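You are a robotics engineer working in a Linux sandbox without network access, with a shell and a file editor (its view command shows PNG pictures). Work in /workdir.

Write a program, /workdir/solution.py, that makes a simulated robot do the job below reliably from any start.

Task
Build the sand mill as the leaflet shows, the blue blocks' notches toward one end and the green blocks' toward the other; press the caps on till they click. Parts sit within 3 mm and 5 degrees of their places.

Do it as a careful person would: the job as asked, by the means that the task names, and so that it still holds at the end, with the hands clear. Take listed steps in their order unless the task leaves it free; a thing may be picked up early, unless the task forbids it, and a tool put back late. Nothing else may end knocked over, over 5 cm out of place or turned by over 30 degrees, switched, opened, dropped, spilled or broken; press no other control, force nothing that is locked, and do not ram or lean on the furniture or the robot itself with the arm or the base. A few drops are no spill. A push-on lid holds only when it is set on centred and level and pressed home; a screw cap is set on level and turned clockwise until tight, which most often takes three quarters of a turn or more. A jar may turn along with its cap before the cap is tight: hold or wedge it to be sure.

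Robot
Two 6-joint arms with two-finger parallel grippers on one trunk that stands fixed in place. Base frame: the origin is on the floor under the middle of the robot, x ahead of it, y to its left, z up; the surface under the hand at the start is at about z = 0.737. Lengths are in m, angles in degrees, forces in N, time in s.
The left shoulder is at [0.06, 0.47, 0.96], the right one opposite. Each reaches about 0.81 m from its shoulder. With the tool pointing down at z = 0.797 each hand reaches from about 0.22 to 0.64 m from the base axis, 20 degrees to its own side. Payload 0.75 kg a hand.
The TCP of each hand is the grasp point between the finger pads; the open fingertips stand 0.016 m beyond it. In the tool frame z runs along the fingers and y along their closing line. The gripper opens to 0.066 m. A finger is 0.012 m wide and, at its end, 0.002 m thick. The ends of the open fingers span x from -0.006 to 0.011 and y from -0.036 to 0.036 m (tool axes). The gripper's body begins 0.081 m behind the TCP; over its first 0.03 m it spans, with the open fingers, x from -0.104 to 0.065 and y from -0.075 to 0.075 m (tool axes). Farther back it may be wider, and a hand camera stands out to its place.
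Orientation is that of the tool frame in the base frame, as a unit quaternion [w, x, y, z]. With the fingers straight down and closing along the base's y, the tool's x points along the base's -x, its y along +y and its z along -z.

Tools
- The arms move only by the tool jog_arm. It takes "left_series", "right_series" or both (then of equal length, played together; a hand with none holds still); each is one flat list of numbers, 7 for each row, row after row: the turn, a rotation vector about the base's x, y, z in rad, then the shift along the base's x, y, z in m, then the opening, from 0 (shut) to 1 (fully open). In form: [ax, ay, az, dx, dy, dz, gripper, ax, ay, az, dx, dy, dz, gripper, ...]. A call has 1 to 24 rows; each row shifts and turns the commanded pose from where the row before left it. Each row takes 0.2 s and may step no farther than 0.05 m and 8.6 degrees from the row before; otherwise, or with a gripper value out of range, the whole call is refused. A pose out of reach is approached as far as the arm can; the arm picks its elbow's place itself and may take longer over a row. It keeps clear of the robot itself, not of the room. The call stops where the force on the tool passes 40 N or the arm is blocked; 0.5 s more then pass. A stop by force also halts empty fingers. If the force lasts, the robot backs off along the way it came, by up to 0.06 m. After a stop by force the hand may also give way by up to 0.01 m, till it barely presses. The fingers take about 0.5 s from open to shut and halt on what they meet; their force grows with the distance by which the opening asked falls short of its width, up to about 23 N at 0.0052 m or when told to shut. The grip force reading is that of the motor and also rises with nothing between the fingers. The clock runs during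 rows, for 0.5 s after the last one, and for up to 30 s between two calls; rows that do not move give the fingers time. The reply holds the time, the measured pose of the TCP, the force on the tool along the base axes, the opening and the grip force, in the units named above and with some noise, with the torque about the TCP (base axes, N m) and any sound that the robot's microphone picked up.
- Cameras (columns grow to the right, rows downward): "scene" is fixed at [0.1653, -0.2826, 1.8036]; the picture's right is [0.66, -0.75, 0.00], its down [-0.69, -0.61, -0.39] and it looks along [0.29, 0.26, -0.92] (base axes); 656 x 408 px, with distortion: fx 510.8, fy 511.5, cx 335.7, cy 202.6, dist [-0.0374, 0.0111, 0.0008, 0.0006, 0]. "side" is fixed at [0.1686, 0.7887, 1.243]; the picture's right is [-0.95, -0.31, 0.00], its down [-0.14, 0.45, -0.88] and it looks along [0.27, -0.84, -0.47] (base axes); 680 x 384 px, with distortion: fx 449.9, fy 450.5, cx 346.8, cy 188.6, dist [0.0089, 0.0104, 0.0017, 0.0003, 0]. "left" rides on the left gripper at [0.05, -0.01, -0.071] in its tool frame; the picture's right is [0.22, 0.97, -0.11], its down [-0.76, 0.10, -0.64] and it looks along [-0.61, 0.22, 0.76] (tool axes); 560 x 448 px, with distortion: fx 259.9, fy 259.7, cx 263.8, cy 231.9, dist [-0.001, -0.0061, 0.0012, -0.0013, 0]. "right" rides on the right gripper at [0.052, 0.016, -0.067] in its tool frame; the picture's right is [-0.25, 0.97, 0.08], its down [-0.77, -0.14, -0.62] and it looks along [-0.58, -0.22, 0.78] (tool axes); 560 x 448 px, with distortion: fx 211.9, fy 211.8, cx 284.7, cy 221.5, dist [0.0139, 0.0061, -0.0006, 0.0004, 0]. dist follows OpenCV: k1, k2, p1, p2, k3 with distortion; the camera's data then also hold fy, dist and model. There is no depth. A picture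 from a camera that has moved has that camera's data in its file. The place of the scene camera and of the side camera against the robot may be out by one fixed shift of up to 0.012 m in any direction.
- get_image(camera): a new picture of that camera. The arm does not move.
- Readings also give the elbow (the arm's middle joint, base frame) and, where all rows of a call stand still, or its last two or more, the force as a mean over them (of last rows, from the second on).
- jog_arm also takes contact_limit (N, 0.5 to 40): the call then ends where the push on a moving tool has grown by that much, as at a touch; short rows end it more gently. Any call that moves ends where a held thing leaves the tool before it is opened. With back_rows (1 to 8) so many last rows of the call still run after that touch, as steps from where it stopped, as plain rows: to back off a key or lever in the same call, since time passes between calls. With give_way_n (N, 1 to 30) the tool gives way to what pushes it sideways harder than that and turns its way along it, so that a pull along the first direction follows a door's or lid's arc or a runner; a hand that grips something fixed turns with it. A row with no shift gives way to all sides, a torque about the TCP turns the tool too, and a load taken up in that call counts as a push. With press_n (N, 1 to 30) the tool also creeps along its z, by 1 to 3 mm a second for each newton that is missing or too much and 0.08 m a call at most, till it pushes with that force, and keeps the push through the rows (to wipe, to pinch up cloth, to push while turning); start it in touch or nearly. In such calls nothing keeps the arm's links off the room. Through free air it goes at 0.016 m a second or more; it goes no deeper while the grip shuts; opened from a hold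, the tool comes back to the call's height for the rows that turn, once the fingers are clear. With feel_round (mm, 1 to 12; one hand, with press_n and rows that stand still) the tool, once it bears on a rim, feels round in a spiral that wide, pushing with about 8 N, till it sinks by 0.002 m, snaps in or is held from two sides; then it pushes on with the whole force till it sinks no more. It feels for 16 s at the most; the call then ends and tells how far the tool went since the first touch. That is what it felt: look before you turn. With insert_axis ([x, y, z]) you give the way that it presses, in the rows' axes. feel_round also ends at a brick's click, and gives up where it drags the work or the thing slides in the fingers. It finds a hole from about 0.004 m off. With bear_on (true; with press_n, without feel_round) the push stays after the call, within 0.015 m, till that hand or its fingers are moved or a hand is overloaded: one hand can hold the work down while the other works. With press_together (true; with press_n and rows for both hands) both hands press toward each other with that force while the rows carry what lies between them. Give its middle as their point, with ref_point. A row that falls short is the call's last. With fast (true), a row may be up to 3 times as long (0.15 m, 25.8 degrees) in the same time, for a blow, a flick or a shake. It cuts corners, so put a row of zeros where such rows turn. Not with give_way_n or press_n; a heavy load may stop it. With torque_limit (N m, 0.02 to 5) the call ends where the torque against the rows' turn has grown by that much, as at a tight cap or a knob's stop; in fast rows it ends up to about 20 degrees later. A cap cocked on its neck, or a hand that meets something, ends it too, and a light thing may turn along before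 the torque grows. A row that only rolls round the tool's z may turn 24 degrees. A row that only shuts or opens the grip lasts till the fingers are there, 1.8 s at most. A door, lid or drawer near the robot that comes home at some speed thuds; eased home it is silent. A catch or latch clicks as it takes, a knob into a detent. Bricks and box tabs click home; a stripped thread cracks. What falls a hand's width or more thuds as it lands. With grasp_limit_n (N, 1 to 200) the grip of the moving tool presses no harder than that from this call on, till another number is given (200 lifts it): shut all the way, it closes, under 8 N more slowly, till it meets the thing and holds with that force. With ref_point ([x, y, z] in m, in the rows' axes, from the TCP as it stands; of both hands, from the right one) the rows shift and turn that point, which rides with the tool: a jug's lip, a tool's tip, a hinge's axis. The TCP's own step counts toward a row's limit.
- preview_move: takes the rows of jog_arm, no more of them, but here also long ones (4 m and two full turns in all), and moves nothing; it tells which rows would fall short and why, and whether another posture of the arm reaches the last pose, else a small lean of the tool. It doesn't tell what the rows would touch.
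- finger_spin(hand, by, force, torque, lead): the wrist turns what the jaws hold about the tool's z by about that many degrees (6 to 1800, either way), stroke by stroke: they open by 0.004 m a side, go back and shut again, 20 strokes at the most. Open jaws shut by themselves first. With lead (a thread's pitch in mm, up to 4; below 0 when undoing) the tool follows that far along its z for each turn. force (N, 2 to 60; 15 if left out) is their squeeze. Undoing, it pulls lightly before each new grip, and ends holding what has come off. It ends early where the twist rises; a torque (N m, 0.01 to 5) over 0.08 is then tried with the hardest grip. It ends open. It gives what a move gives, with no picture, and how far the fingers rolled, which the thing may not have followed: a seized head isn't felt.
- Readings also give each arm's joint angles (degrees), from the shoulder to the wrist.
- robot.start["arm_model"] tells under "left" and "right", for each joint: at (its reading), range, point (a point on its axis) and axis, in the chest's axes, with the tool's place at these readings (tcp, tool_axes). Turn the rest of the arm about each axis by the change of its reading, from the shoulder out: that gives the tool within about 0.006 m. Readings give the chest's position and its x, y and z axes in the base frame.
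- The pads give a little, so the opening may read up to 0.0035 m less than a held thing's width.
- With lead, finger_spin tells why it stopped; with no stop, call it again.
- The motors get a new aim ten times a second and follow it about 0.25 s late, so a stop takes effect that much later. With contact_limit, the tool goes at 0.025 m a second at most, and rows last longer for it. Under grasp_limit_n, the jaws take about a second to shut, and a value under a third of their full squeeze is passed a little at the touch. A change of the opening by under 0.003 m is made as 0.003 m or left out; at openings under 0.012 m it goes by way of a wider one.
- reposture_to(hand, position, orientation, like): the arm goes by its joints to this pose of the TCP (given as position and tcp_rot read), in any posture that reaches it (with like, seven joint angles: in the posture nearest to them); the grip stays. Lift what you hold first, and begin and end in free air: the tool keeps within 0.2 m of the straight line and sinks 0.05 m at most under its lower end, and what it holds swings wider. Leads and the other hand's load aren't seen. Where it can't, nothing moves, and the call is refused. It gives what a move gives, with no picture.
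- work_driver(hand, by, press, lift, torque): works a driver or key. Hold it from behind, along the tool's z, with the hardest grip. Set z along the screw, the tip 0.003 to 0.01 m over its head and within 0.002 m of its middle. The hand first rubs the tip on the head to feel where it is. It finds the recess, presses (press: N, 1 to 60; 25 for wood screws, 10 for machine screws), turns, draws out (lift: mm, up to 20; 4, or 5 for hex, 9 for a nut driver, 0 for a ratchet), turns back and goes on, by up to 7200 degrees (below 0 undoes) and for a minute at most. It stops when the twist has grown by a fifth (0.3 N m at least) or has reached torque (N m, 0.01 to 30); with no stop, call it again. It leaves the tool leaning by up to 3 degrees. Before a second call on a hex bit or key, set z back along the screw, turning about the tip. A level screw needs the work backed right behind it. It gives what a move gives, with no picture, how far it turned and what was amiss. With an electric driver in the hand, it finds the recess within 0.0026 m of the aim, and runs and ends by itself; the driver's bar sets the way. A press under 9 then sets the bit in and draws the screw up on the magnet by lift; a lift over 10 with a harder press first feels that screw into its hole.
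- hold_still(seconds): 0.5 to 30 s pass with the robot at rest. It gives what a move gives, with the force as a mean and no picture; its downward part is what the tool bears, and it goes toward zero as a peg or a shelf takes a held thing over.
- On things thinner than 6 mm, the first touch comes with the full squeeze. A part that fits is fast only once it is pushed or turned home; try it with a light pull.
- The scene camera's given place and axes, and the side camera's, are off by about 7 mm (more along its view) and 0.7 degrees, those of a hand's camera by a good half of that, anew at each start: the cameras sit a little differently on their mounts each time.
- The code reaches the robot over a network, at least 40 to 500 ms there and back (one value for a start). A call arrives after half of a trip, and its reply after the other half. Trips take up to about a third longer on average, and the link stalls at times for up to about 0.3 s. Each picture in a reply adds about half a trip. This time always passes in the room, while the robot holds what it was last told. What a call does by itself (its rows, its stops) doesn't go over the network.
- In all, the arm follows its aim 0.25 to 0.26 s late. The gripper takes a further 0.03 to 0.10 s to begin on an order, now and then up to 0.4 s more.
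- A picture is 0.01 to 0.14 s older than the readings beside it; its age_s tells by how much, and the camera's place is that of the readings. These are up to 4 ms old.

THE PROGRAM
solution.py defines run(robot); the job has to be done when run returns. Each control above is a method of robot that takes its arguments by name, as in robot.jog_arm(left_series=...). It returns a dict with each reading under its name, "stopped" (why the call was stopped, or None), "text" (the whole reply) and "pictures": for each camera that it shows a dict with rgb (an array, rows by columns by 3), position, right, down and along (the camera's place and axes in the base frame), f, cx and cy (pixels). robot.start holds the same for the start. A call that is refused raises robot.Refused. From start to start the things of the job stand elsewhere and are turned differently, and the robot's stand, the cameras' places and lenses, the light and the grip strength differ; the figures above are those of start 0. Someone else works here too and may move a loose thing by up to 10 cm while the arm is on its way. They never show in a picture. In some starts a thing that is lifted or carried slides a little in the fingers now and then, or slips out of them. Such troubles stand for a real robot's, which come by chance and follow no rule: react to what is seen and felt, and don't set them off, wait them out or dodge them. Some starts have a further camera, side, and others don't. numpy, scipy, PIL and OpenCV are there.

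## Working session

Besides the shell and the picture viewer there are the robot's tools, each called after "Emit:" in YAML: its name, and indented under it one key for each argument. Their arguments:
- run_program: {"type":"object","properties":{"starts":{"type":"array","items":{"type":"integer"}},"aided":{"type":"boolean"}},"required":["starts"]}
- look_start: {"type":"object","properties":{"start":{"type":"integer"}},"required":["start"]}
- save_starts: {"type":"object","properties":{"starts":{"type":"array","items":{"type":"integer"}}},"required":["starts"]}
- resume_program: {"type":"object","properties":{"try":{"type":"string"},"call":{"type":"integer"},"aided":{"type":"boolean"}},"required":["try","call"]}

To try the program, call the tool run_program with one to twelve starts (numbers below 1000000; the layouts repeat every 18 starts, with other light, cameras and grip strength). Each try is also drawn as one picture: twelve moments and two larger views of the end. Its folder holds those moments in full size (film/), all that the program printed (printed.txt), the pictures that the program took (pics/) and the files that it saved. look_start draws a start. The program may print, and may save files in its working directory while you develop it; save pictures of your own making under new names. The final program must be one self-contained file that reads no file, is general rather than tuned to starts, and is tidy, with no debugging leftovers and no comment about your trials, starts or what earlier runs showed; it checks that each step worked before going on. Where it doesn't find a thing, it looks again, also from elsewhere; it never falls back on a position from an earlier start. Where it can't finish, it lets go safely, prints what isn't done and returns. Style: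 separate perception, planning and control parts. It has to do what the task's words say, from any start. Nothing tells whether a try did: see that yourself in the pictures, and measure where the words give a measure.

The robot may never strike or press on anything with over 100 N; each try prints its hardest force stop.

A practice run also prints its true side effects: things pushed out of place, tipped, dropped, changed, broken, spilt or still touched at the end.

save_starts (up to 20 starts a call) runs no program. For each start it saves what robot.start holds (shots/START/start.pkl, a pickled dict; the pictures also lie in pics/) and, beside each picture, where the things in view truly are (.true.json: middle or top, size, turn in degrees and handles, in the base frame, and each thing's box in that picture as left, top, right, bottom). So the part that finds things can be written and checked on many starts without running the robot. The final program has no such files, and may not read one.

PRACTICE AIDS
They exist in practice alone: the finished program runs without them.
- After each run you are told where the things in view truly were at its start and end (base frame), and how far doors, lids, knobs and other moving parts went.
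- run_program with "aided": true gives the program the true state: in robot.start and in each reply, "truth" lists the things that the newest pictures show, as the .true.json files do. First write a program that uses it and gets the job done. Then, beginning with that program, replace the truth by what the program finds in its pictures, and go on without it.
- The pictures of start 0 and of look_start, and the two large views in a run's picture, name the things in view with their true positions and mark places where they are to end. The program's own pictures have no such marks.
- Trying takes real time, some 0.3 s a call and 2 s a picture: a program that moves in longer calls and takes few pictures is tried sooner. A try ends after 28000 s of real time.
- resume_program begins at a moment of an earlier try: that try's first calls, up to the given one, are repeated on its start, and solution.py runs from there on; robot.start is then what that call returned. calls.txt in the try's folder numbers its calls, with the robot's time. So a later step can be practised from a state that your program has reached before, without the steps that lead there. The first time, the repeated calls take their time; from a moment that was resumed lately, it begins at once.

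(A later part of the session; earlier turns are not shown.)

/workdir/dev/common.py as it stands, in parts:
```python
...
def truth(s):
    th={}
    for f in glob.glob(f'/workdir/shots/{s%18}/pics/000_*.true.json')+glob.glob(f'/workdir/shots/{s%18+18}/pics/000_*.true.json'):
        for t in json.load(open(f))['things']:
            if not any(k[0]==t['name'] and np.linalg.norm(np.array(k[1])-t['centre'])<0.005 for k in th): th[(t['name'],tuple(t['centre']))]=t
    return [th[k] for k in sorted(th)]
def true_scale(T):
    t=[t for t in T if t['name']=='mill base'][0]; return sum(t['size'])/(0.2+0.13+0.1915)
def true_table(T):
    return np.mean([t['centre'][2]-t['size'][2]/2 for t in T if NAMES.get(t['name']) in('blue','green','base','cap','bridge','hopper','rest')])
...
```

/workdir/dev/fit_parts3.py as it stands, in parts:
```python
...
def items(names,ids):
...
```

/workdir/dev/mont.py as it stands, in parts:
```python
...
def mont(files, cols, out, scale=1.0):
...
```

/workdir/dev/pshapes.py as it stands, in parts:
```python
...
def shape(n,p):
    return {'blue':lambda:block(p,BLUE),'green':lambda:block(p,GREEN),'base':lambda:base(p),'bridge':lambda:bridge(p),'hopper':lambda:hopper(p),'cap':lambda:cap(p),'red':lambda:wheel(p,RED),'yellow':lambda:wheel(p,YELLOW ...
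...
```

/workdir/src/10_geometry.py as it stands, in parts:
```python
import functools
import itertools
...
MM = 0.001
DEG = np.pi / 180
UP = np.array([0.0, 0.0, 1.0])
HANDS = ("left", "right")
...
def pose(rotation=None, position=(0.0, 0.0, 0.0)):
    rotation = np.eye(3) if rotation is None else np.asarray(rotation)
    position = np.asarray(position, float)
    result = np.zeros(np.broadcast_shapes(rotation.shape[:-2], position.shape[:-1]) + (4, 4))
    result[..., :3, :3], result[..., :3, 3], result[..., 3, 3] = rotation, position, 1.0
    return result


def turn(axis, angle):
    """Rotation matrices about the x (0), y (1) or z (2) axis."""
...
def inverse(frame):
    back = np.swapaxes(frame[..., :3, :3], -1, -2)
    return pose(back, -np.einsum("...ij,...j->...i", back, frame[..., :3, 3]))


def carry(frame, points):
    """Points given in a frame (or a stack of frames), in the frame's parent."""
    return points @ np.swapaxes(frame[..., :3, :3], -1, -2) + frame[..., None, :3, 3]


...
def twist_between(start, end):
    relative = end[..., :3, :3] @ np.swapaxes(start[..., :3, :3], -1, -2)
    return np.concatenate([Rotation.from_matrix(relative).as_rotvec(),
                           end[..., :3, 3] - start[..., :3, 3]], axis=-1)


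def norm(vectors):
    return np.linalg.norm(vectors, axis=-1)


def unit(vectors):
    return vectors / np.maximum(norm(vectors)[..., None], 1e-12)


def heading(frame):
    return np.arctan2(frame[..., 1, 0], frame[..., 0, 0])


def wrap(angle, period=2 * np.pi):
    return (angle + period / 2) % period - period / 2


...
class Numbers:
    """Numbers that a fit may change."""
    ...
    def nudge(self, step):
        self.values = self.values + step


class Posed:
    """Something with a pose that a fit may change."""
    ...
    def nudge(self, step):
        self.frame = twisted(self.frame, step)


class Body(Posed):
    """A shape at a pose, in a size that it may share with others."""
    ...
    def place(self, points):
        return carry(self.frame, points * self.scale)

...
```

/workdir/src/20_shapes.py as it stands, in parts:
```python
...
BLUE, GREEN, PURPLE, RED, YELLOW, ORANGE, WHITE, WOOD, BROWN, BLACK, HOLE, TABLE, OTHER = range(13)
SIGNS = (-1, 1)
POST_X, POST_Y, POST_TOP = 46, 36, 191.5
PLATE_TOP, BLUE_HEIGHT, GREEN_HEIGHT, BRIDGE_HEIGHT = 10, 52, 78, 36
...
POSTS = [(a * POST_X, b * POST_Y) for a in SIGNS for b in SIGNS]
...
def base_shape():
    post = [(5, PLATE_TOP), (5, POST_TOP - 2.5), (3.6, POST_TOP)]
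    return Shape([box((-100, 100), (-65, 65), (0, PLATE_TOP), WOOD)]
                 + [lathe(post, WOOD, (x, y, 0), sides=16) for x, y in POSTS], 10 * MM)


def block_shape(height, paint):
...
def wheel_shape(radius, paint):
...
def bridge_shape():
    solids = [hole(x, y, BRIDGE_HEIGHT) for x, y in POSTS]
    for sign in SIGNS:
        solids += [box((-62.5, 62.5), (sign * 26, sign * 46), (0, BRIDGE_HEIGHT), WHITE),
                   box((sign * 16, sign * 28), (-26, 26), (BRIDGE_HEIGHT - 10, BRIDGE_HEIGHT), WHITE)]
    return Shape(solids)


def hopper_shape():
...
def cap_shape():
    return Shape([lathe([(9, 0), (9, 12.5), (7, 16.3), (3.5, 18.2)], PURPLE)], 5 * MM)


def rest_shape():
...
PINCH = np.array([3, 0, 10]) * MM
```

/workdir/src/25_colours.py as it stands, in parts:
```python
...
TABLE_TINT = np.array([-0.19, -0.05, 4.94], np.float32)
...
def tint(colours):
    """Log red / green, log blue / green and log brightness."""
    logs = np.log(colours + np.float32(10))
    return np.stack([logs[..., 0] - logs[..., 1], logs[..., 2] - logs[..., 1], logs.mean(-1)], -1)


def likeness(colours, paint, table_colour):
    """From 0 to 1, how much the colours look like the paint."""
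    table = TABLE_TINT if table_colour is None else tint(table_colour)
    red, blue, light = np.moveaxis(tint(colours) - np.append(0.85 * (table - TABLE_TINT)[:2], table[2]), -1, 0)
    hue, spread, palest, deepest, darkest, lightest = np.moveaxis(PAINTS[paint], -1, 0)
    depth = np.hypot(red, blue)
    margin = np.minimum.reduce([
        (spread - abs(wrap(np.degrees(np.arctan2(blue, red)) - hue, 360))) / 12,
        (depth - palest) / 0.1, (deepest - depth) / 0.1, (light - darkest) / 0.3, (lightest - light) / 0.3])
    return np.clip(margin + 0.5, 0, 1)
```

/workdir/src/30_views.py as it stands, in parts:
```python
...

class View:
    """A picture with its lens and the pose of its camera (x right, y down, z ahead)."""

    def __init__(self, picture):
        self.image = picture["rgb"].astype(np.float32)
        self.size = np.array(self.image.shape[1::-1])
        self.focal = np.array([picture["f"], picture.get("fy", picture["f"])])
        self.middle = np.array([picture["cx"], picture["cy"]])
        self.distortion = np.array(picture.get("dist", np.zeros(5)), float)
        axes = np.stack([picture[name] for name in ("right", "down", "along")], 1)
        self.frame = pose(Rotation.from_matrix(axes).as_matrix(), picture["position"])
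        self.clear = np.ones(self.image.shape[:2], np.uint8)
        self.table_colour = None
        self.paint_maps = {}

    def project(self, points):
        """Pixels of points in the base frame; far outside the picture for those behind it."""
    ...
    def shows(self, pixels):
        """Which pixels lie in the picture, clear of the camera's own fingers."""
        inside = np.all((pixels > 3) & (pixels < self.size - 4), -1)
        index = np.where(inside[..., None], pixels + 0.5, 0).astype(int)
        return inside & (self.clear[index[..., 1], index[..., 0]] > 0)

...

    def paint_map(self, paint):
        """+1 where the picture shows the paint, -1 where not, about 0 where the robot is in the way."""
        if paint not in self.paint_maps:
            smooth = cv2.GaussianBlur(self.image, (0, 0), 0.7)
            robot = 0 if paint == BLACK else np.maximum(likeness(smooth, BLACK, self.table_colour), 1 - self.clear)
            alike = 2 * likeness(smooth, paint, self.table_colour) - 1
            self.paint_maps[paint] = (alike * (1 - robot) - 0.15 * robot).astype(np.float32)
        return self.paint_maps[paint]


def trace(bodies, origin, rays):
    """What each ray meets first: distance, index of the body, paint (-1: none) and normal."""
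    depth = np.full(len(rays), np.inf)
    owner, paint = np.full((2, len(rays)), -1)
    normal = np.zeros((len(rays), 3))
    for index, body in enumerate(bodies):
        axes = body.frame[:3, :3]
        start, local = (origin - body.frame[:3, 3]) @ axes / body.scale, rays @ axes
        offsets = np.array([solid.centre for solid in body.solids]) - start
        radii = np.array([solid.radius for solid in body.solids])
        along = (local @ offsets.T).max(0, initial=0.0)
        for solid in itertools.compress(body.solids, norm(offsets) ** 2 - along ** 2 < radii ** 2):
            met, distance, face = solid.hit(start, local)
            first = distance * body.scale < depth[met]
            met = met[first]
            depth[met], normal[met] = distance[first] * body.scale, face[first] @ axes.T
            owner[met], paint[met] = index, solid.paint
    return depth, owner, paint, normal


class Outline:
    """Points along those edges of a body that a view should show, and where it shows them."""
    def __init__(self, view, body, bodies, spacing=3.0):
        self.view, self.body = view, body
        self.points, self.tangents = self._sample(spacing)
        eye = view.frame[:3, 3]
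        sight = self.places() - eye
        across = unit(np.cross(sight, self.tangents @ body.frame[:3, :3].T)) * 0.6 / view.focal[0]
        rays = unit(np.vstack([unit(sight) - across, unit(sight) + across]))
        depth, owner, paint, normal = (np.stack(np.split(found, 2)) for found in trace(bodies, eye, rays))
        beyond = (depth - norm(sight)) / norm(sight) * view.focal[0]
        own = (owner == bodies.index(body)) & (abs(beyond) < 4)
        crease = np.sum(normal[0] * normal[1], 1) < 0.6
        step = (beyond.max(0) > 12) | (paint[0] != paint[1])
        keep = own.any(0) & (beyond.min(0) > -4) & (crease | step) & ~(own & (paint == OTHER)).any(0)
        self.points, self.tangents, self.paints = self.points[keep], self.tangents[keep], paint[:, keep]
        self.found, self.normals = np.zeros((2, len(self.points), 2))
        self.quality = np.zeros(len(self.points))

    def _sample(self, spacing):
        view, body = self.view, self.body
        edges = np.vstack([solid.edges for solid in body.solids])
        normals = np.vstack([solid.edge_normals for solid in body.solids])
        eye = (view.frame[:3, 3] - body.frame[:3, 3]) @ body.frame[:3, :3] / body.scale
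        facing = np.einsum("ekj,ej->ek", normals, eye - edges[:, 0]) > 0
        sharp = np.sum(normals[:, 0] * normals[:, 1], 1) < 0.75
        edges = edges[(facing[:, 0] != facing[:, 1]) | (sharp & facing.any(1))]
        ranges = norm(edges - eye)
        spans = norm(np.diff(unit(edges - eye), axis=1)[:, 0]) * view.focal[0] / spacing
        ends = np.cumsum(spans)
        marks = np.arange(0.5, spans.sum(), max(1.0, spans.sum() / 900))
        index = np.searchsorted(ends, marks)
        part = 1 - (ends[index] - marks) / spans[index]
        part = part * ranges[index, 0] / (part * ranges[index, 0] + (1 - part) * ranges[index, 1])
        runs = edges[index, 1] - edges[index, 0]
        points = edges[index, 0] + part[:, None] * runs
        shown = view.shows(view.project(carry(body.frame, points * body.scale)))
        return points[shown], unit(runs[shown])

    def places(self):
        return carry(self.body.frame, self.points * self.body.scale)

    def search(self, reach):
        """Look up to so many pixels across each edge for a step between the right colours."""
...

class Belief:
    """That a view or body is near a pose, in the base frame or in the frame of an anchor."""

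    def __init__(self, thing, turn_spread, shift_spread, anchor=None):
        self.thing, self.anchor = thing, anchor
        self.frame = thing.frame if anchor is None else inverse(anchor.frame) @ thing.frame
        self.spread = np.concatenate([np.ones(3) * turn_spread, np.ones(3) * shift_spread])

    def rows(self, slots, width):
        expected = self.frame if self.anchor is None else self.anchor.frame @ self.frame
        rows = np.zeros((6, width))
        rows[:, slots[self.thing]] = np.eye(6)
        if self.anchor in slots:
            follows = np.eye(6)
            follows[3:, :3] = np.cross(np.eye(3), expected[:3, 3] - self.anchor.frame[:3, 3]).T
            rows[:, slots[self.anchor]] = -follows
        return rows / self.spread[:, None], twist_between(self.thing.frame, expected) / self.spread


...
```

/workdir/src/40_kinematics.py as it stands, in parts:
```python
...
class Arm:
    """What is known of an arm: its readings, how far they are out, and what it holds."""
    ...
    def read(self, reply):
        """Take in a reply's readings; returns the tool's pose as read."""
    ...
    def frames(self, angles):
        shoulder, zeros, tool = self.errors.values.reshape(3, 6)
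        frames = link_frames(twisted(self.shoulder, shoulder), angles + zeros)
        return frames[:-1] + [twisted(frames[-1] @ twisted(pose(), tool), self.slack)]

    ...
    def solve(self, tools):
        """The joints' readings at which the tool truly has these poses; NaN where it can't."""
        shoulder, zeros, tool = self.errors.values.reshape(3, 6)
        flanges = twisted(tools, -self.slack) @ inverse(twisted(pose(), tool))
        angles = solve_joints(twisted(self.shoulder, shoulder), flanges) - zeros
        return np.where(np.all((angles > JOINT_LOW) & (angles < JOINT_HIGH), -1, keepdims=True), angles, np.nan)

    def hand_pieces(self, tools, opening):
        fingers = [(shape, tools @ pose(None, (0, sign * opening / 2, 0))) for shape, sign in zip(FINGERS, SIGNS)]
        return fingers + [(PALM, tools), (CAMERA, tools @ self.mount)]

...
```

```bash
cd /workdir && cat > src/22_kinds.py <<'E'


# =====================================================================================
# Models: how each kind of part may stand, be held and be seated
# =====================================================================================

class Grasp:
    """The fingers pinch a spot (mm) across the y of given axes, the tool pitched from their z toward their x."""

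    def __init__(self, spot, width, pitch, flipped, axes=np.eye(3), cost=0.0, exact=True):
        self.spot, self.width = np.array(spot) * MM, width * MM
        self.rotation = axes @ turn(1, (180 - pitch) * DEG) @ turn(2, np.pi * flipped)
        self.cost = cost + (pitch / 70) ** 2
        self.exact = exact    # firm and square enough to fit the part with

    def tool(self, scale):
        return pose(self.rotation, self.spot * scale - self.rotation @ PINCH)


def fan(spot, width, pitches, **details):
    return [Grasp(spot, width, pitch, flipped, **details) for pitch in pitches for flipped in (0, 1)]


def block_grasps(height):
    grasps = []
    for depth, shallow in ((16, 0.0), (8, 0.8)):
        grasps += fan((0, 0, height - depth), 20, (-45, -30, -15, 0, 15, 30, 45), cost=shallow)
        for sign, x in itertools.product(SIGNS, (32, 48)):
            pitches = sign * np.array([0, 15, 30, 40, 48, 56, 65])
            grasps += fan((-sign * x, 0, height - depth), 20, pitches, cost=shallow + (x / 45) ** 2)
    for sign, skew in itertools.product(SIGNS, (-30, -15, 15, 30)):
        grasps += fan((-sign * 48, 0, height - 14), 20 + abs(skew) / 4, (sign * 55, sign * 70),
                      axes=turn(2, skew * DEG), cost=3 + abs(skew) / 6, exact=False)
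    return grasps


def bridge_grasps():
    grasps = fan((0, POST_Y, 22), 20, (-20, -10, 0, 10, 20))
    for sign in SIGNS:
        grasps += fan((-sign * 42, POST_Y, 22), 20, sign * np.array([0, 15, 30, 45, 60]), cost=1.0)
    return grasps + fan((22, 0, 29), 12, (-30, -15, 0, 15, 30), axes=turn(2, np.pi / 2), cost=0.5)


def hopper_grasps():
    return (fan((0, 0, 42), 55, range(-45, 46, 15))
            + fan((0, 26, 42), 3, range(-45, 46, 15), cost=1.0))


def spins(axis, count):
    return pose(turn(axis, np.arange(count) * 2 * np.pi / count))


class Kind:
    """A kind of part. Symmetries map it onto itself; stances are the ways it rests over the table's origin."""

    def __init__(self, name, shape, paint, count, symmetries, grasps, height=0, tumbles=()):
        self.name, self.shape, self.paint, self.count = name, shape, paint, count
        self.symmetries, self.grasps = symmetries, grasps
        self.stances = [pose(None, height * MM * UP)]
        for axis, angle in tumbles:
            rotation = turn(axis, angle * DEG)
            self.stances.append(pose(rotation, -(shape.corners @ rotation[2]).min() * UP))


WHEEL_SPINS = (spins(1, 72)[:, None] @ spins(2, 2)).reshape(-1, 4, 4)
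BLOCK_TUMBLES = ((0, 90), (0, -90), (0, 180), (1, 90), (1, -90))
BASE = Kind("base", base_shape(), WOOD, 1, spins(2, 2), [
    grasp for x, y in POSTS[:2] for bearing in range(0, 360, 20)
    for grasp in fan((x, y, 45), 10, (45, 60), axes=turn(2, bearing * DEG))])
BLUE_BLOCK = Kind("blue block", block_shape(BLUE_HEIGHT, BLUE), BLUE, 2, spins(2, 1),
                  block_grasps(BLUE_HEIGHT), tumbles=BLOCK_TUMBLES)
GREEN_BLOCK = Kind("green block", block_shape(GREEN_HEIGHT, GREEN), GREEN, 2, spins(2, 1),
                   block_grasps(GREEN_HEIGHT), tumbles=BLOCK_TUMBLES)
RED_WHEEL = Kind("red wheel", wheel_shape(40, RED), RED, 1, WHEEL_SPINS,
                 fan((0, 0, 29), 36, (-25, 0, 25)), 52, ((0, 0), (0, 40)))
YELLOW_WHEEL = Kind("yellow wheel", wheel_shape(30, YELLOW), YELLOW, 1, WHEEL_SPINS,
                    fan((0, 0, 20), 36, (-25, 0, 25)), 52, ((0, 0), (0, 41)))
BRIDGE = Kind("bridge", bridge_shape(), WHITE, 1, spins(2, 2), bridge_grasps(), tumbles=((0, 90), (1, 90), (0, 180)))
CAP = Kind("cap", cap_shape(), PURPLE, 4, spins(2, 36), fan((0, 0, 9.5), 18, (0, 15, 30, 45, 60)),
           tumbles=((1, 90), (0, 180)))
HOPPER = Kind("hopper", hopper_shape(), ORANGE, 1, spins(2, 2), hopper_grasps(), tumbles=((0, 90), (1, 60), (0, 180)))
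WHEEL_REST = Kind("wheel rest", rest_shape(), BROWN, 1, spins(2, 1), [])
KINDS = (BASE, BLUE_BLOCK, GREEN_BLOCK, BRIDGE, HOPPER, RED_WHEEL, YELLOW_WHEEL, WHEEL_REST, CAP)


class Part(Body):
    """A part is in one of its stances on the table, at a seat (a pose in the mill's base), or held."""

    def __init__(self, kind, frame, size, stance=0):
        super().__init__(kind.shape, frame, size)
        self.kind, self.stance, self.seat = kind, stance, None
E
python3 - <<'E'
s=open('/workdir/src/30_views.py').read()
s=s.replace('class View:','class View(Posed):').replace('''        axes = np.stack([picture[name] for name in ("right", "down", "along")], 1)
        self.frame = pose(Rotation.from_matrix(axes).as_matrix(), picture["position"])
''','').replace('''    def __init__(self, picture):
''','''    def __init__(self, picture):
        axes = np.stack([picture[name] for name in ("right", "down", "along")], 1)
        super().__init__(pose(Rotation.from_matrix(axes).as_matrix(), picture["position"]))
''').replace('''        self.table_colour = None
        self.paint_maps = {}
''','''        self.table_colour = table_colour(self.image)
        self.paint_maps = {}
        self.robot = []                   # the robot's bodies when the picture was taken
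        self.arm = self.angles = None     # the arm that bore the camera, and its readings then
''')
a=s.index('    def paint_map'); b=s.index('def trace')
s=s[:a]+'''    def paint_map(self, paint):
        """From 0 to 1, where the picture shows the paint."""
        if paint not in self.paint_maps:
            smooth = cv2.GaussianBlur(self.image, (0, 0), 0.7)
            self.paint_maps[paint] = (likeness(smooth, paint, self.table_colour) * self.clear).astype(np.float16)
        return self.paint_maps[paint]

    def sample(self, picture, points):
        """A map's values where points appear; 0 for those that don't."""
        pixels = self.project(points)
        shown = self.shows(pixels)
        index = np.where(shown[..., None], pixels + 0.5, 0).astype(int)
        return picture[index[..., 1], index[..., 0]].astype(np.float32) * shown

    def covered(self, bodies, margin):
        """The pixels that bodies cover, and so many more around them."""
        mask = np.zeros(self.image.shape[:2], np.uint8)
        for body in bodies:
            for solid in body.shape.solids:
                pixels = self.project(body.place(solid.corners)).clip(-20000, 20000)
                if abs(pixels).max() < 20000:
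                    cv2.fillConvexPoly(mask, cv2.convexHull(pixels.round().astype(np.int32)), 1)
        return cv2.dilate(mask, np.ones((2 * margin + 1,) * 2, np.uint8))


'''+s[b:]
s=s.replace('body.solids','body.shape.solids').replace('trace(bodies, eye, rays)','trace(bodies, eye, rays)')
s=s.replace('''        self.view, self.body = view, body
''','''        self.view, self.body = view, body
        bodies = [body] + [other for other in bodies + view.robot if other is not body]
''').replace('(owner == bodies.index(body)) & (abs(beyond) < 4)','(owner == 0) & (abs(beyond) < 4)')
s=s.replace('''(crease | step) & ~(own & (paint == OTHER)).any(0)
''','''(crease | step)
        keep &= ~(own & (paint == OTHER)).any(0) & ~np.isin(paint, (BLACK, OTHER)).all(0)
''')
s=s.replace('carry(body.frame, points * body.scale)','body.place(points)').replace('carry(self.body.frame, self.points * self.body.scale)','self.body.place(self.points)')
s=s[:s.index('class Belief')].rstrip()+'''

    def match(self):
        """The share of the borders that the picture bears out; low also if there are few."""
        confirmed = self.confirmed()
        return confirmed.sum() / (len(confirmed) + 3)


class Belief:
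    """What is known of some things besides the pictures: misses() should be about 0, give or take 1."""

    def __init__(self, things, misses):
        self.things, self.misses = things, misses

    def rows(self, slots, width):
        before = self.misses()
        rows = np.zeros((len(before), width))
        for thing in (thing for thing in self.things if thing in slots):
            for column, step in enumerate(1e-6 * np.eye(thing.freedom), slots[thing].start):
                thing.nudge(step)
                rows[:, column] = (before - self.misses()) / 1e-6
                thing.nudge(-step)
        return rows


def spreads(turns, shifts):
    return np.concatenate([np.ones(3) * turns * DEG, np.ones(3) * shifts * MM])


def near_values(numbers, values, spread):
    return Belief([numbers], lambda: (values - numbers.values) / spread)


def near_pose(thing, frame, spread, anchor=None):
    """That a thing is near a pose, which may be given in an anchor's frame."""
    if anchor is None:
        return Belief([thing], lambda: twist_between(thing.frame, frame) / spread)
    return Belief([thing, anchor], lambda: twist_between(inverse(anchor.frame) @ thing.frame, frame) / spread)


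def edge_rows(outline, slots, width, tolerance):
    """An outline's least-squares rows. Stray points count little, and a long outline's errors are partly shared."""
    misses, gradients, places = outline.misses(), outline.gradients(), outline.places()
    noise = 0.9 * tolerance * np.sqrt(1 + len(misses) / 100)
    weights = np.sqrt(outline.quality) / (1 + (misses / tolerance) ** 2) / noise
    rows = np.zeros((len(misses), width))
    for thing, sign in ((outline.body, 1), (outline.view, -1)):
        if thing in slots:
            rows[:, slots[thing]] = sign * np.hstack([np.cross(places - thing.frame[:3, 3], gradients), gradients])
    if outline.body.size in slots:
        rows[:, slots[outline.body.size].start] = np.sum(gradients * (places - outline.body.frame[:3, 3]), 1)
    return rows * weights[:, None], misses * weights


def fit(pairs, bodies, beliefs, reaches=(8, 4, 2)):
    """Change the first thing of each belief till the edges match for each pair of a view and a body.

    The bodies hide one another. Returns the pairs' outlines.
    """
    slots, width = {}, 0
    for thing in dict.fromkeys(belief.things[0] for belief in beliefs):
        slots[thing] = slice(width, width + thing.freedom)
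        width += thing.freedom
    for reach in reaches:
        outlines = [Outline(view, body, bodies) for view, body in pairs]
        for outline in outlines:
            outline.search(reach)
        known = np.vstack([belief.rows(slots, width) for belief in beliefs])
        for tolerance in reach * np.array([0.9, 0.6, 0.4, 0.3]):
            seen = [edge_rows(outline, slots, width, tolerance) for outline in outlines if len(outline.points)]
            rows = np.vstack([known] + [rows for rows, _ in seen])
            misses = np.concatenate([belief.misses() for belief in beliefs] + [misses for _, misses in seen])
            step = np.linalg.solve(rows.T @ rows, rows.T @ misses)
            for thing, slot in slots.items():
                thing.nudge(step[slot])
    return outlines
'''
open('/workdir/src/30_views.py','w').write(s)
s=open('/workdir/src/25_colours.py').read()
s=s.replace('''def likeness(colours, paint, table_colour):''','''def table_colour(image):
    """The colour of the table top in a picture; its usual one if too little of it shows."""
    colours = image[::4, ::4].reshape(-1, 3)
    red, blue, light = tint(colours).T
    table = (abs(red + 0.22) < 0.18) & (abs(blue + 0.05) < 0.25) & (blue > red - 0.05) & (light > 4.2)
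    return tint(np.median(colours[table], 0)) if table.mean() > 0.02 else TABLE_TINT


def likeness(colours, paint, table):''').replace('''    table = TABLE_TINT if table_colour is None else tint(table_colour)
''','').replace('The colour of the table top','The tint of the table top')
open('/workdir/src/25_colours.py','w').write(s)
E
sed -i 's/table_colour/table_tint/g' src/25_colours.py src/30_views.py
cat > src/45_world.py <<'E'


# =====================================================================================
# Perception: what is known of the scene, and how pictures bring it up to date
# =====================================================================================

class TableMap:
    """Where the table is free. What was never seen to be table is taken for a steep hill."""

    CELL = 10 * MM
    CORNER = np.array([0.0, -1.0])
    CELLS = (110, 200)

    def __init__(self, level, views=(), parts=()):
        self.level = level
        ground = np.dstack([np.moveaxis(np.indices(self.CELLS), 0, -1) * self.CELL + self.CORNER,
                            np.full(self.CELLS, level)])
        free = np.zeros(self.CELLS, bool)
        for view in views:
            table = cv2.erode((view.paint_map(TABLE) > 0.4).astype(np.uint8), np.ones((3, 3), np.uint8))
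            free |= view.sample(table, ground) > 0
        for part in parts:
            free |= part.distance(ground) < 25 * MM
        free = ndimage.binary_opening(ndimage.binary_closing(free, iterations=2), iterations=2)
        patches = ndimage.label(free)[0]
        free = patches == np.bincount(patches[free], minlength=2)[1:].argmax() + 1
        self.inland = ndimage.distance_transform_edt(free) * self.CELL
        tallest = np.interp(ground[..., 0], (0.35, 0.55), (40 * MM, 280 * MM))
        self.heights = np.minimum(2.5 * ndimage.distance_transform_edt(~free) * self.CELL, tallest)

    def _at(self, grid, points):
        cells = ((points[..., :2] - self.CORNER) / self.CELL + 0.5).astype(int)
        return grid.take(np.ravel_multi_index(np.moveaxis(cells, -1, 0), self.CELLS, mode="clip"))

    def distance(self, points):
        heights = self._at(self.heights, points)
        return (points[..., 2] - self.level - heights) * np.where(heights > 0, 0.5, 1.0)

    def from_edge(self, points):
        return self._at(self.inland, points)


class World:
    """The parts, the table and the arms, as far as they are known."""

    TABLE_LEVEL = 0.737
    SEARCH_AREA = np.array([(0.14, -0.80), (0.84, 0.66)])
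    SEARCH_CELL = 6 * MM

    def __init__(self, start):
        self.arms = [Arm(name, start) for name in HANDS]
        self.size = Numbers(1.0)
        self.level = Numbers(self.TABLE_LEVEL)
        self.parts = []
        self.table = None
        self.fixed_cameras = {name: None for name in start["pictures"] if name not in HANDS}

    @property
    def base(self):
        return self.of_kind(BASE)[0]

    @property
    def scale(self):
        return self.size.values[0]

    def of_kind(self, kind):
        return [part for part in self.parts if part.kind is kind]

    def mill(self):
        return [part for part in self.parts if part.kind is BASE or part.seat is not None]

    def other(self, arm):
        return self.arms[arm is self.arms[0]]

    def carry_loads(self):
        for arm in self.arms:
            if arm.load:
                arm.load.frame = arm.tool() @ arm.hold

    def view(self, camera, picture):
        """A picture as a view from the best known pose of its camera."""
        view = View(picture)
        if self.fixed_cameras.get(camera) is not None:
            view.frame = self.fixed_cameras[camera]
        for arm in self.arms:
            if arm.name == camera:
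                view.arm, view.angles, view.frame = arm, arm.angles, arm.tool() @ arm.mount
                view.clear = 1 - view.covered(arm.bodies()[:2], 5)
            else:
                view.robot += arm.bodies()
        return view

    def standing(self, kind, stance, yaws, spots):
        """Poses of a part that stands at these spots of the table."""
        rest = kind.stances[stance]
        spots = np.asarray(spots)[..., :2]
        height = np.full(spots.shape[:-1] + (1,), self.level.values[0] + rest[2, 3] * self.scale)
        return pose(turn(2, yaws) @ rest[:3, :3], np.concatenate([spots, height], -1))

    def stands(self, part, turns, shifts):
        """The belief that a part stands on the table near where it is now thought to."""
        yaw, spot = heading(part.frame @ inverse(part.kind.stances[part.stance])), part.frame[:3, 3]
        spread = spreads(np.array([0.1, 0.1, turns]), np.array([shifts, shifts, 0.3]))
        return Belief([part, self.level, self.size],
                      lambda: twist_between(part.frame, self.standing(part.kind, part.stance, yaw, spot)) / spread)

    def guesses(self, kind, stance, views, count):
        """The poses in which a part would best fill the space that the views see in its colour."""
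        cell, (low, high) = self.SEARCH_CELL, self.SEARCH_AREA
        skin = kind.shape.skin[::1 + len(kind.shape.skin) // 150]
        yaws = np.arange(0, 360 / min(2, len(kind.symmetries)) if stance == 0 else 360, 10) * DEG
        poses = self.standing(kind, stance, yaws, np.zeros(2))
        offsets = np.round((carry(poses, skin * self.scale) - self.level.values[0] * UP) / cell).astype(int)
        cells = np.append(((high - low) / cell).astype(int), offsets[..., 2].max() + 1)
        places = np.moveaxis(np.indices(cells, np.float32), 0, -1) * cell + np.append(low, self.level.values)
        votes = np.zeros(cells, np.float32)
        for view in views:
            unclaimed = 1 - view.covered(self.of_kind(kind), 2)
            votes += view.sample((1.2 * view.paint_map(kind.paint) - 0.8 * view.paint_map(TABLE) - 0.2) * unclaimed, places)
        spots = np.argwhere(ndimage.maximum_filter(votes.max(2), 5) > 0.3)
        padded = np.pad(votes, ((30, 30), (30, 30), (0, 0)))
        strides = np.array(padded.strides) // padded.itemsize
        scores = np.array([padded.take(((spots + 30) @ strides[:2])[:, None] + turned @ strides).mean(1)
                           for turned in offsets])
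        found = []
        while len(found) < count and scores.max(initial=0) > 0.1:
            turned, spot = np.unravel_index(scores.argmax(), scores.shape)
            found.append(self.standing(kind, stance, yaws[turned], low + spots[spot] * cell))
            alike = (abs(wrap(yaws - yaws[turned], yaws[-1] + yaws[1])) < 25 * DEG) | (kind is CAP and stance != 1)
            scores[np.ix_(alike, norm(spots - spots[spot]) < 4)] = 0
        return found

    def candidates(self, kind, views, stances=(0,), doubt=(0.3, 1.5), count=4):
        """Parts of a kind that the views show and that aren't known yet, with their outlines; the best first."""
        found = []
        for stance in stances:
            for frame in self.guesses(kind, stance, views, count):
                part = Part(kind, frame, self.size, stance)
                seeing = [copy.copy(view) for view in self.seeing(part, views)[:4]]
                beliefs = [self.stands(part, 15, 15)] + [near_pose(view, view.frame, spreads(*doubt)) for view in seeing]
                outlines = fit([(view, part) for view in seeing], self.parts, beliefs, (10, 7, 4, 2))
                if any(outline.match() > 0.6 and painted(outline.view, part, self.parts) > 0.6 for outline in outlines):
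                    found.append((part, outlines))
        return sorted(found, key=lambda each: -sum((outline.confirmed() - 0.4).sum() for outline in each[1]))

    def seeing(self, part, views):
        """The views that show a part's colour where it is, those that show most of it first."""
        places = part.place(part.shape.skin)
        shares = [view.sample(view.paint_map(part.kind.paint), places).mean() for view in views]
        areas = [share * (view.focal[0] / norm(part.middle - view.frame[:3, 3])) ** 2 for share, view in zip(shares, views)]
        return [views[k] for k in np.argsort(areas)[::-1] if shares[k] > 0.25]

    def discover(self, kind, views, stances=(0,)):
        """Add the parts of a kind that are still missing, as far as the views show them."""
        while len(self.of_kind(kind)) < kind.count:
            found = [part for part, _ in self.candidates(kind, views, stances)
                     if all(other.distance(part.place(part.shape.skin)).min() > -5 * MM for other in self.parts)]
            if not found:
                return
            self.parts.append(found[0])

    def calibration_beliefs(self, views):
        beliefs = [near_values(self.size, 1.0, 0.06), near_values(self.level, self.TABLE_LEVEL, 10 * MM)]
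        beliefs += [near_values(arm.errors, 0.0, arm.ERROR_SPREADS) for arm in self.arms]
        return beliefs + [on_arm(view) if view.arm else near_pose(view, view.frame, spreads(1, 8)) for view in views]

    def register(self, views):
        """Find the base in each view by itself, and from that a first calibration of arms and cameras."""
        sights = [found[0] for found in (self.candidates(BASE, [view], doubt=(4, 15)) for view in views) if found]
        if not sights:
            return False
        spots = np.array([part.middle for part, _ in sights])
        base = sights[norm(spots[:, None] - spots).clip(0, 80 * MM).sum(1).argmin()][0]
        beliefs = self.calibration_beliefs(views) + [self.stands(base, 10, 40)]
        for part, (outline,) in sights:
            if norm(part.middle - base.middle) < 80 * MM:
                view = next(view for view in views if view.image is outline.view.image)
                seen = nearest(part.frame @ BASE.symmetries, base.frame)
                beliefs.append(sighted(base, view, inverse(outline.view.frame) @ seen))
        fit([], [], beliefs, (1, 1))
        self.parts = [base]
        return True

    def calibrate(self, views):
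        """Fit the arms' errors, the cameras, the table's level, the kit's size and all parts together."""
        pairs = [(view, part) for part in self.parts for view in self.seeing(part, views)]
        for reaches in ((5, 3), (2, 2)):
            beliefs = self.calibration_beliefs(views) + [self.stands(part, 10, 20) for part in self.parts]
            pairs = [(outline.view, outline.body) for outline in fit(pairs, self.parts, beliefs, reaches)
                     if outline.match() > 0.4]


def nearest(frames, frame):
    return frames[norm(twist_between(frames, frame)[:, :3]).argmin()]


def on_arm(view):
    """The belief that a hand's camera was where its arm's readings and errors put it."""
    arm = view.arm
    return Belief([view, arm.errors],
                  lambda: twist_between(view.frame, arm.tool(view.angles) @ arm.mount) / spreads(0.2, 0.7))


def sighted(part, view, relative):
    """The belief that a view saw a part at this pose of its own frame, if the part had its nominal size."""
    def misses():
        expected = view.frame @ pose(relative[:3, :3], relative[:3, 3] * part.scale)
        miss = twist_between(part.frame, expected) / spreads(0.5, 1.5) / (1 if view.arm else 4)
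        return miss / (1 + np.mean(miss ** 2) / 4) ** 0.25
    return Belief([part, view, part.size], misses)


def painted(view, part, bodies):
    """The share of a part's visible surface that has the part's colour in a view."""
    places = part.place(0.9 * part.shape.skin + 0.1 * part.shape.centre)
    places = places[view.shows(view.project(places))]
    eye = view.frame[:3, 3]
    _, owner, paint, _ = trace([part] + [body for body in bodies + view.robot if body is not part], eye, unit(places - eye))
    seen = view.sample(view.paint_map(part.kind.paint), places[(owner == 0) & (paint == part.kind.paint)])
    return seen.sum() / (len(seen) + 2)


def calibrate_mount(arm, shots):
    """Find where a hand's camera truly sits, from pictures of its fingers at several openings."""
    camera = Posed(arm.mount)
    pairs, beliefs = [], [near_pose(camera, arm.mount, spreads(0.25, 4))]
    for picture, opening in shots:
        view = View(picture)
        view.frame = arm.mount
        view.robot = [Body(*piece) for piece in arm.hand_pieces(pose(), opening)[:2]]
        pairs += [(view, finger) for finger in view.robot]
        beliefs.append(near_pose(view, pose(), spreads(0.01, 0.02), camera))
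    outlines = fit(pairs, [], beliefs, (30, 15, 8, 4, 3))
    match = np.mean([outline.match() for outline in outlines])
    if match > 0.5:
        arm.mount = camera.frame
    return match
E
sed -i 's/^import functools/import copy\nimport functools/' src/10_geometry.py
cat > dev/load.py <<'E'
import sys,os,json,pickle,glob,time
for f in sorted(glob.glob('/workdir/src/*.py'))+['/workdir/dev/common.py']: exec(compile(open(f).read(),f,'exec'))
np.set_printoptions(precision=2,suppress=True,linewidth=170); U=np.r_[[1/DEG]*3,[1000]*3]
KN={'mill base':BASE,'blue side block':BLUE_BLOCK,'green side block':GREEN_BLOCK,'post cap':CAP,'mill bridge':BRIDGE,'sand hopper':HOPPER,'red paddle wheel':RED_WHEEL,'yellow paddle wheel':YELLOW_WHEEL,'wheel rest':WHEEL_REST}
def record(d):
    start,log,build=pickle.load(open(d+'/rec.pkl','rb'))
    F=sorted((f for f in glob.glob(d+'/pics/*.png') if '/000_' not in f),key=lambda f:int(os.path.basename(f).split('_')[0])); k=0
    for name,kw,o in log:
        if name=='get_image': o['pictures'][kw['camera']]['file']=F[k]; k+=1
    return start,log,build
def pic(p): return {**p,'rgb':cv2.imread(p['file'])[:,:,::-1]}
E
cat > dev/t_survey.py <<'E'
exec(open('/workdir/dev/load.py').read())
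ims=[]
for d in sys.argv[1:]:
    start,log,_=record(d); W=World(start); shots=[]; s=int(d.split('start')[-1]); t0=time.time()
    for name,kw,o in log:
        if name=='get_image': shots.append((kw['camera'],pic(o['pictures'][kw['camera']]),last))
        else: last=o
    for a in W.arms:
        m0=a.mount; r=calibrate_mount(a,[(p,o[a.name+'_grip_width']) for c,p,o in shots if c==a.name][-3:]); print(a.name,round(r,2),twist_between(m0,a.mount)*U)
    V=[]
    for c,p,o in shots:
        for a in W.arms: a.read(o)
        if min(a.opening for a in W.arms)>0.06: V.append(W.view(c,p))
    t1=time.time(); W.register(V); t2=time.time(); print('reg',W.scale,W.level.values*1000); W.calibrate(V)
    for k in KINDS: W.discover(k,V)
    t3=time.time(); W.calibrate(V); t4=time.time()
    T=truth(s); print(s,'t',np.diff([t0,t1,t2,t3,t4]),'scale',round(W.scale,4),round(true_scale(T),4),'z',(W.level.values-true_table(T))*1000,len(W.parts))
    E=[]
    for t in T:
        if t['name'] in KN:
            P=W.of_kind(KN[t['name']]); p=min(P,key=lambda p:norm(p.middle-t['centre'])) if P else None
            if p is None or norm(p.middle-t['centre'])>0.03: print('MISSING',t['name'],t['centre']); continue
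            E.append(np.r_[t['centre'][:2],(p.middle-t['centre'])[:2]*1000,0 if p.kind is CAP else wrap(heading(p.frame)/DEG-t['yaw'],180)])
    E=np.array(E); A=np.vstack([np.c_[np.ones(len(E)),0*E[:,0],-E[:,1],E[:,0]],np.c_[0*E[:,0],np.ones(len(E)),E[:,0],E[:,1]]]); b=np.r_[E[:,2],E[:,3]]; x=np.linalg.lstsq(A,b,rcond=None)[0]
    print('  gauge',x,'max res',abs(A@x-b).max().round(1),'yaw',E[:,4].round(1))
    R=np.array([twist_between(v.arm.tool(v.angles)@v.arm.mount,v.frame)*U for v in V if v.arm]); print('  slack',np.sqrt((R**2).mean(0)))
    tm=TableMap(W.level.values[0],V,W.parts); im=cv2.applyColorMap((tm.heights[::-1,::-1]*900).astype(np.uint8),cv2.COLORMAP_JET); im[tm.inland[::-1,::-1]>0]=255
    for p in W.parts:
        c=((p.place(p.shape.skin)[:,:2]-tm.CORNER)/tm.CELL+.5).astype(int); im[109-c[:,0],199-c[:,1]]=0
    ims.append(im)
mont(ims,3,'/workdir/out/a.png',2.5)
E
export OMP_NUM_THREADS=1 OPENBLAS_NUM_THREADS=1; time python3 dev/t_survey.py runs/010_start1 runs/010_start9
```

```text
Traceback (most recent call last):
  File "/workdir/dev/t_survey.py", line 4, in <module>
    start,log,_=record(d); W=World(start); shots=[]; s=int(d.split('start')[-1]); t0=time.time()
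                ~~~~~~^^^
  File "<string>", line 6, in record
FileNotFoundError: [Errno 2] No such file or directory: 'runs/010_start1/rec.pkl'

real	0m0.272s
user	0m0.249s
sys	0m0.017s
```

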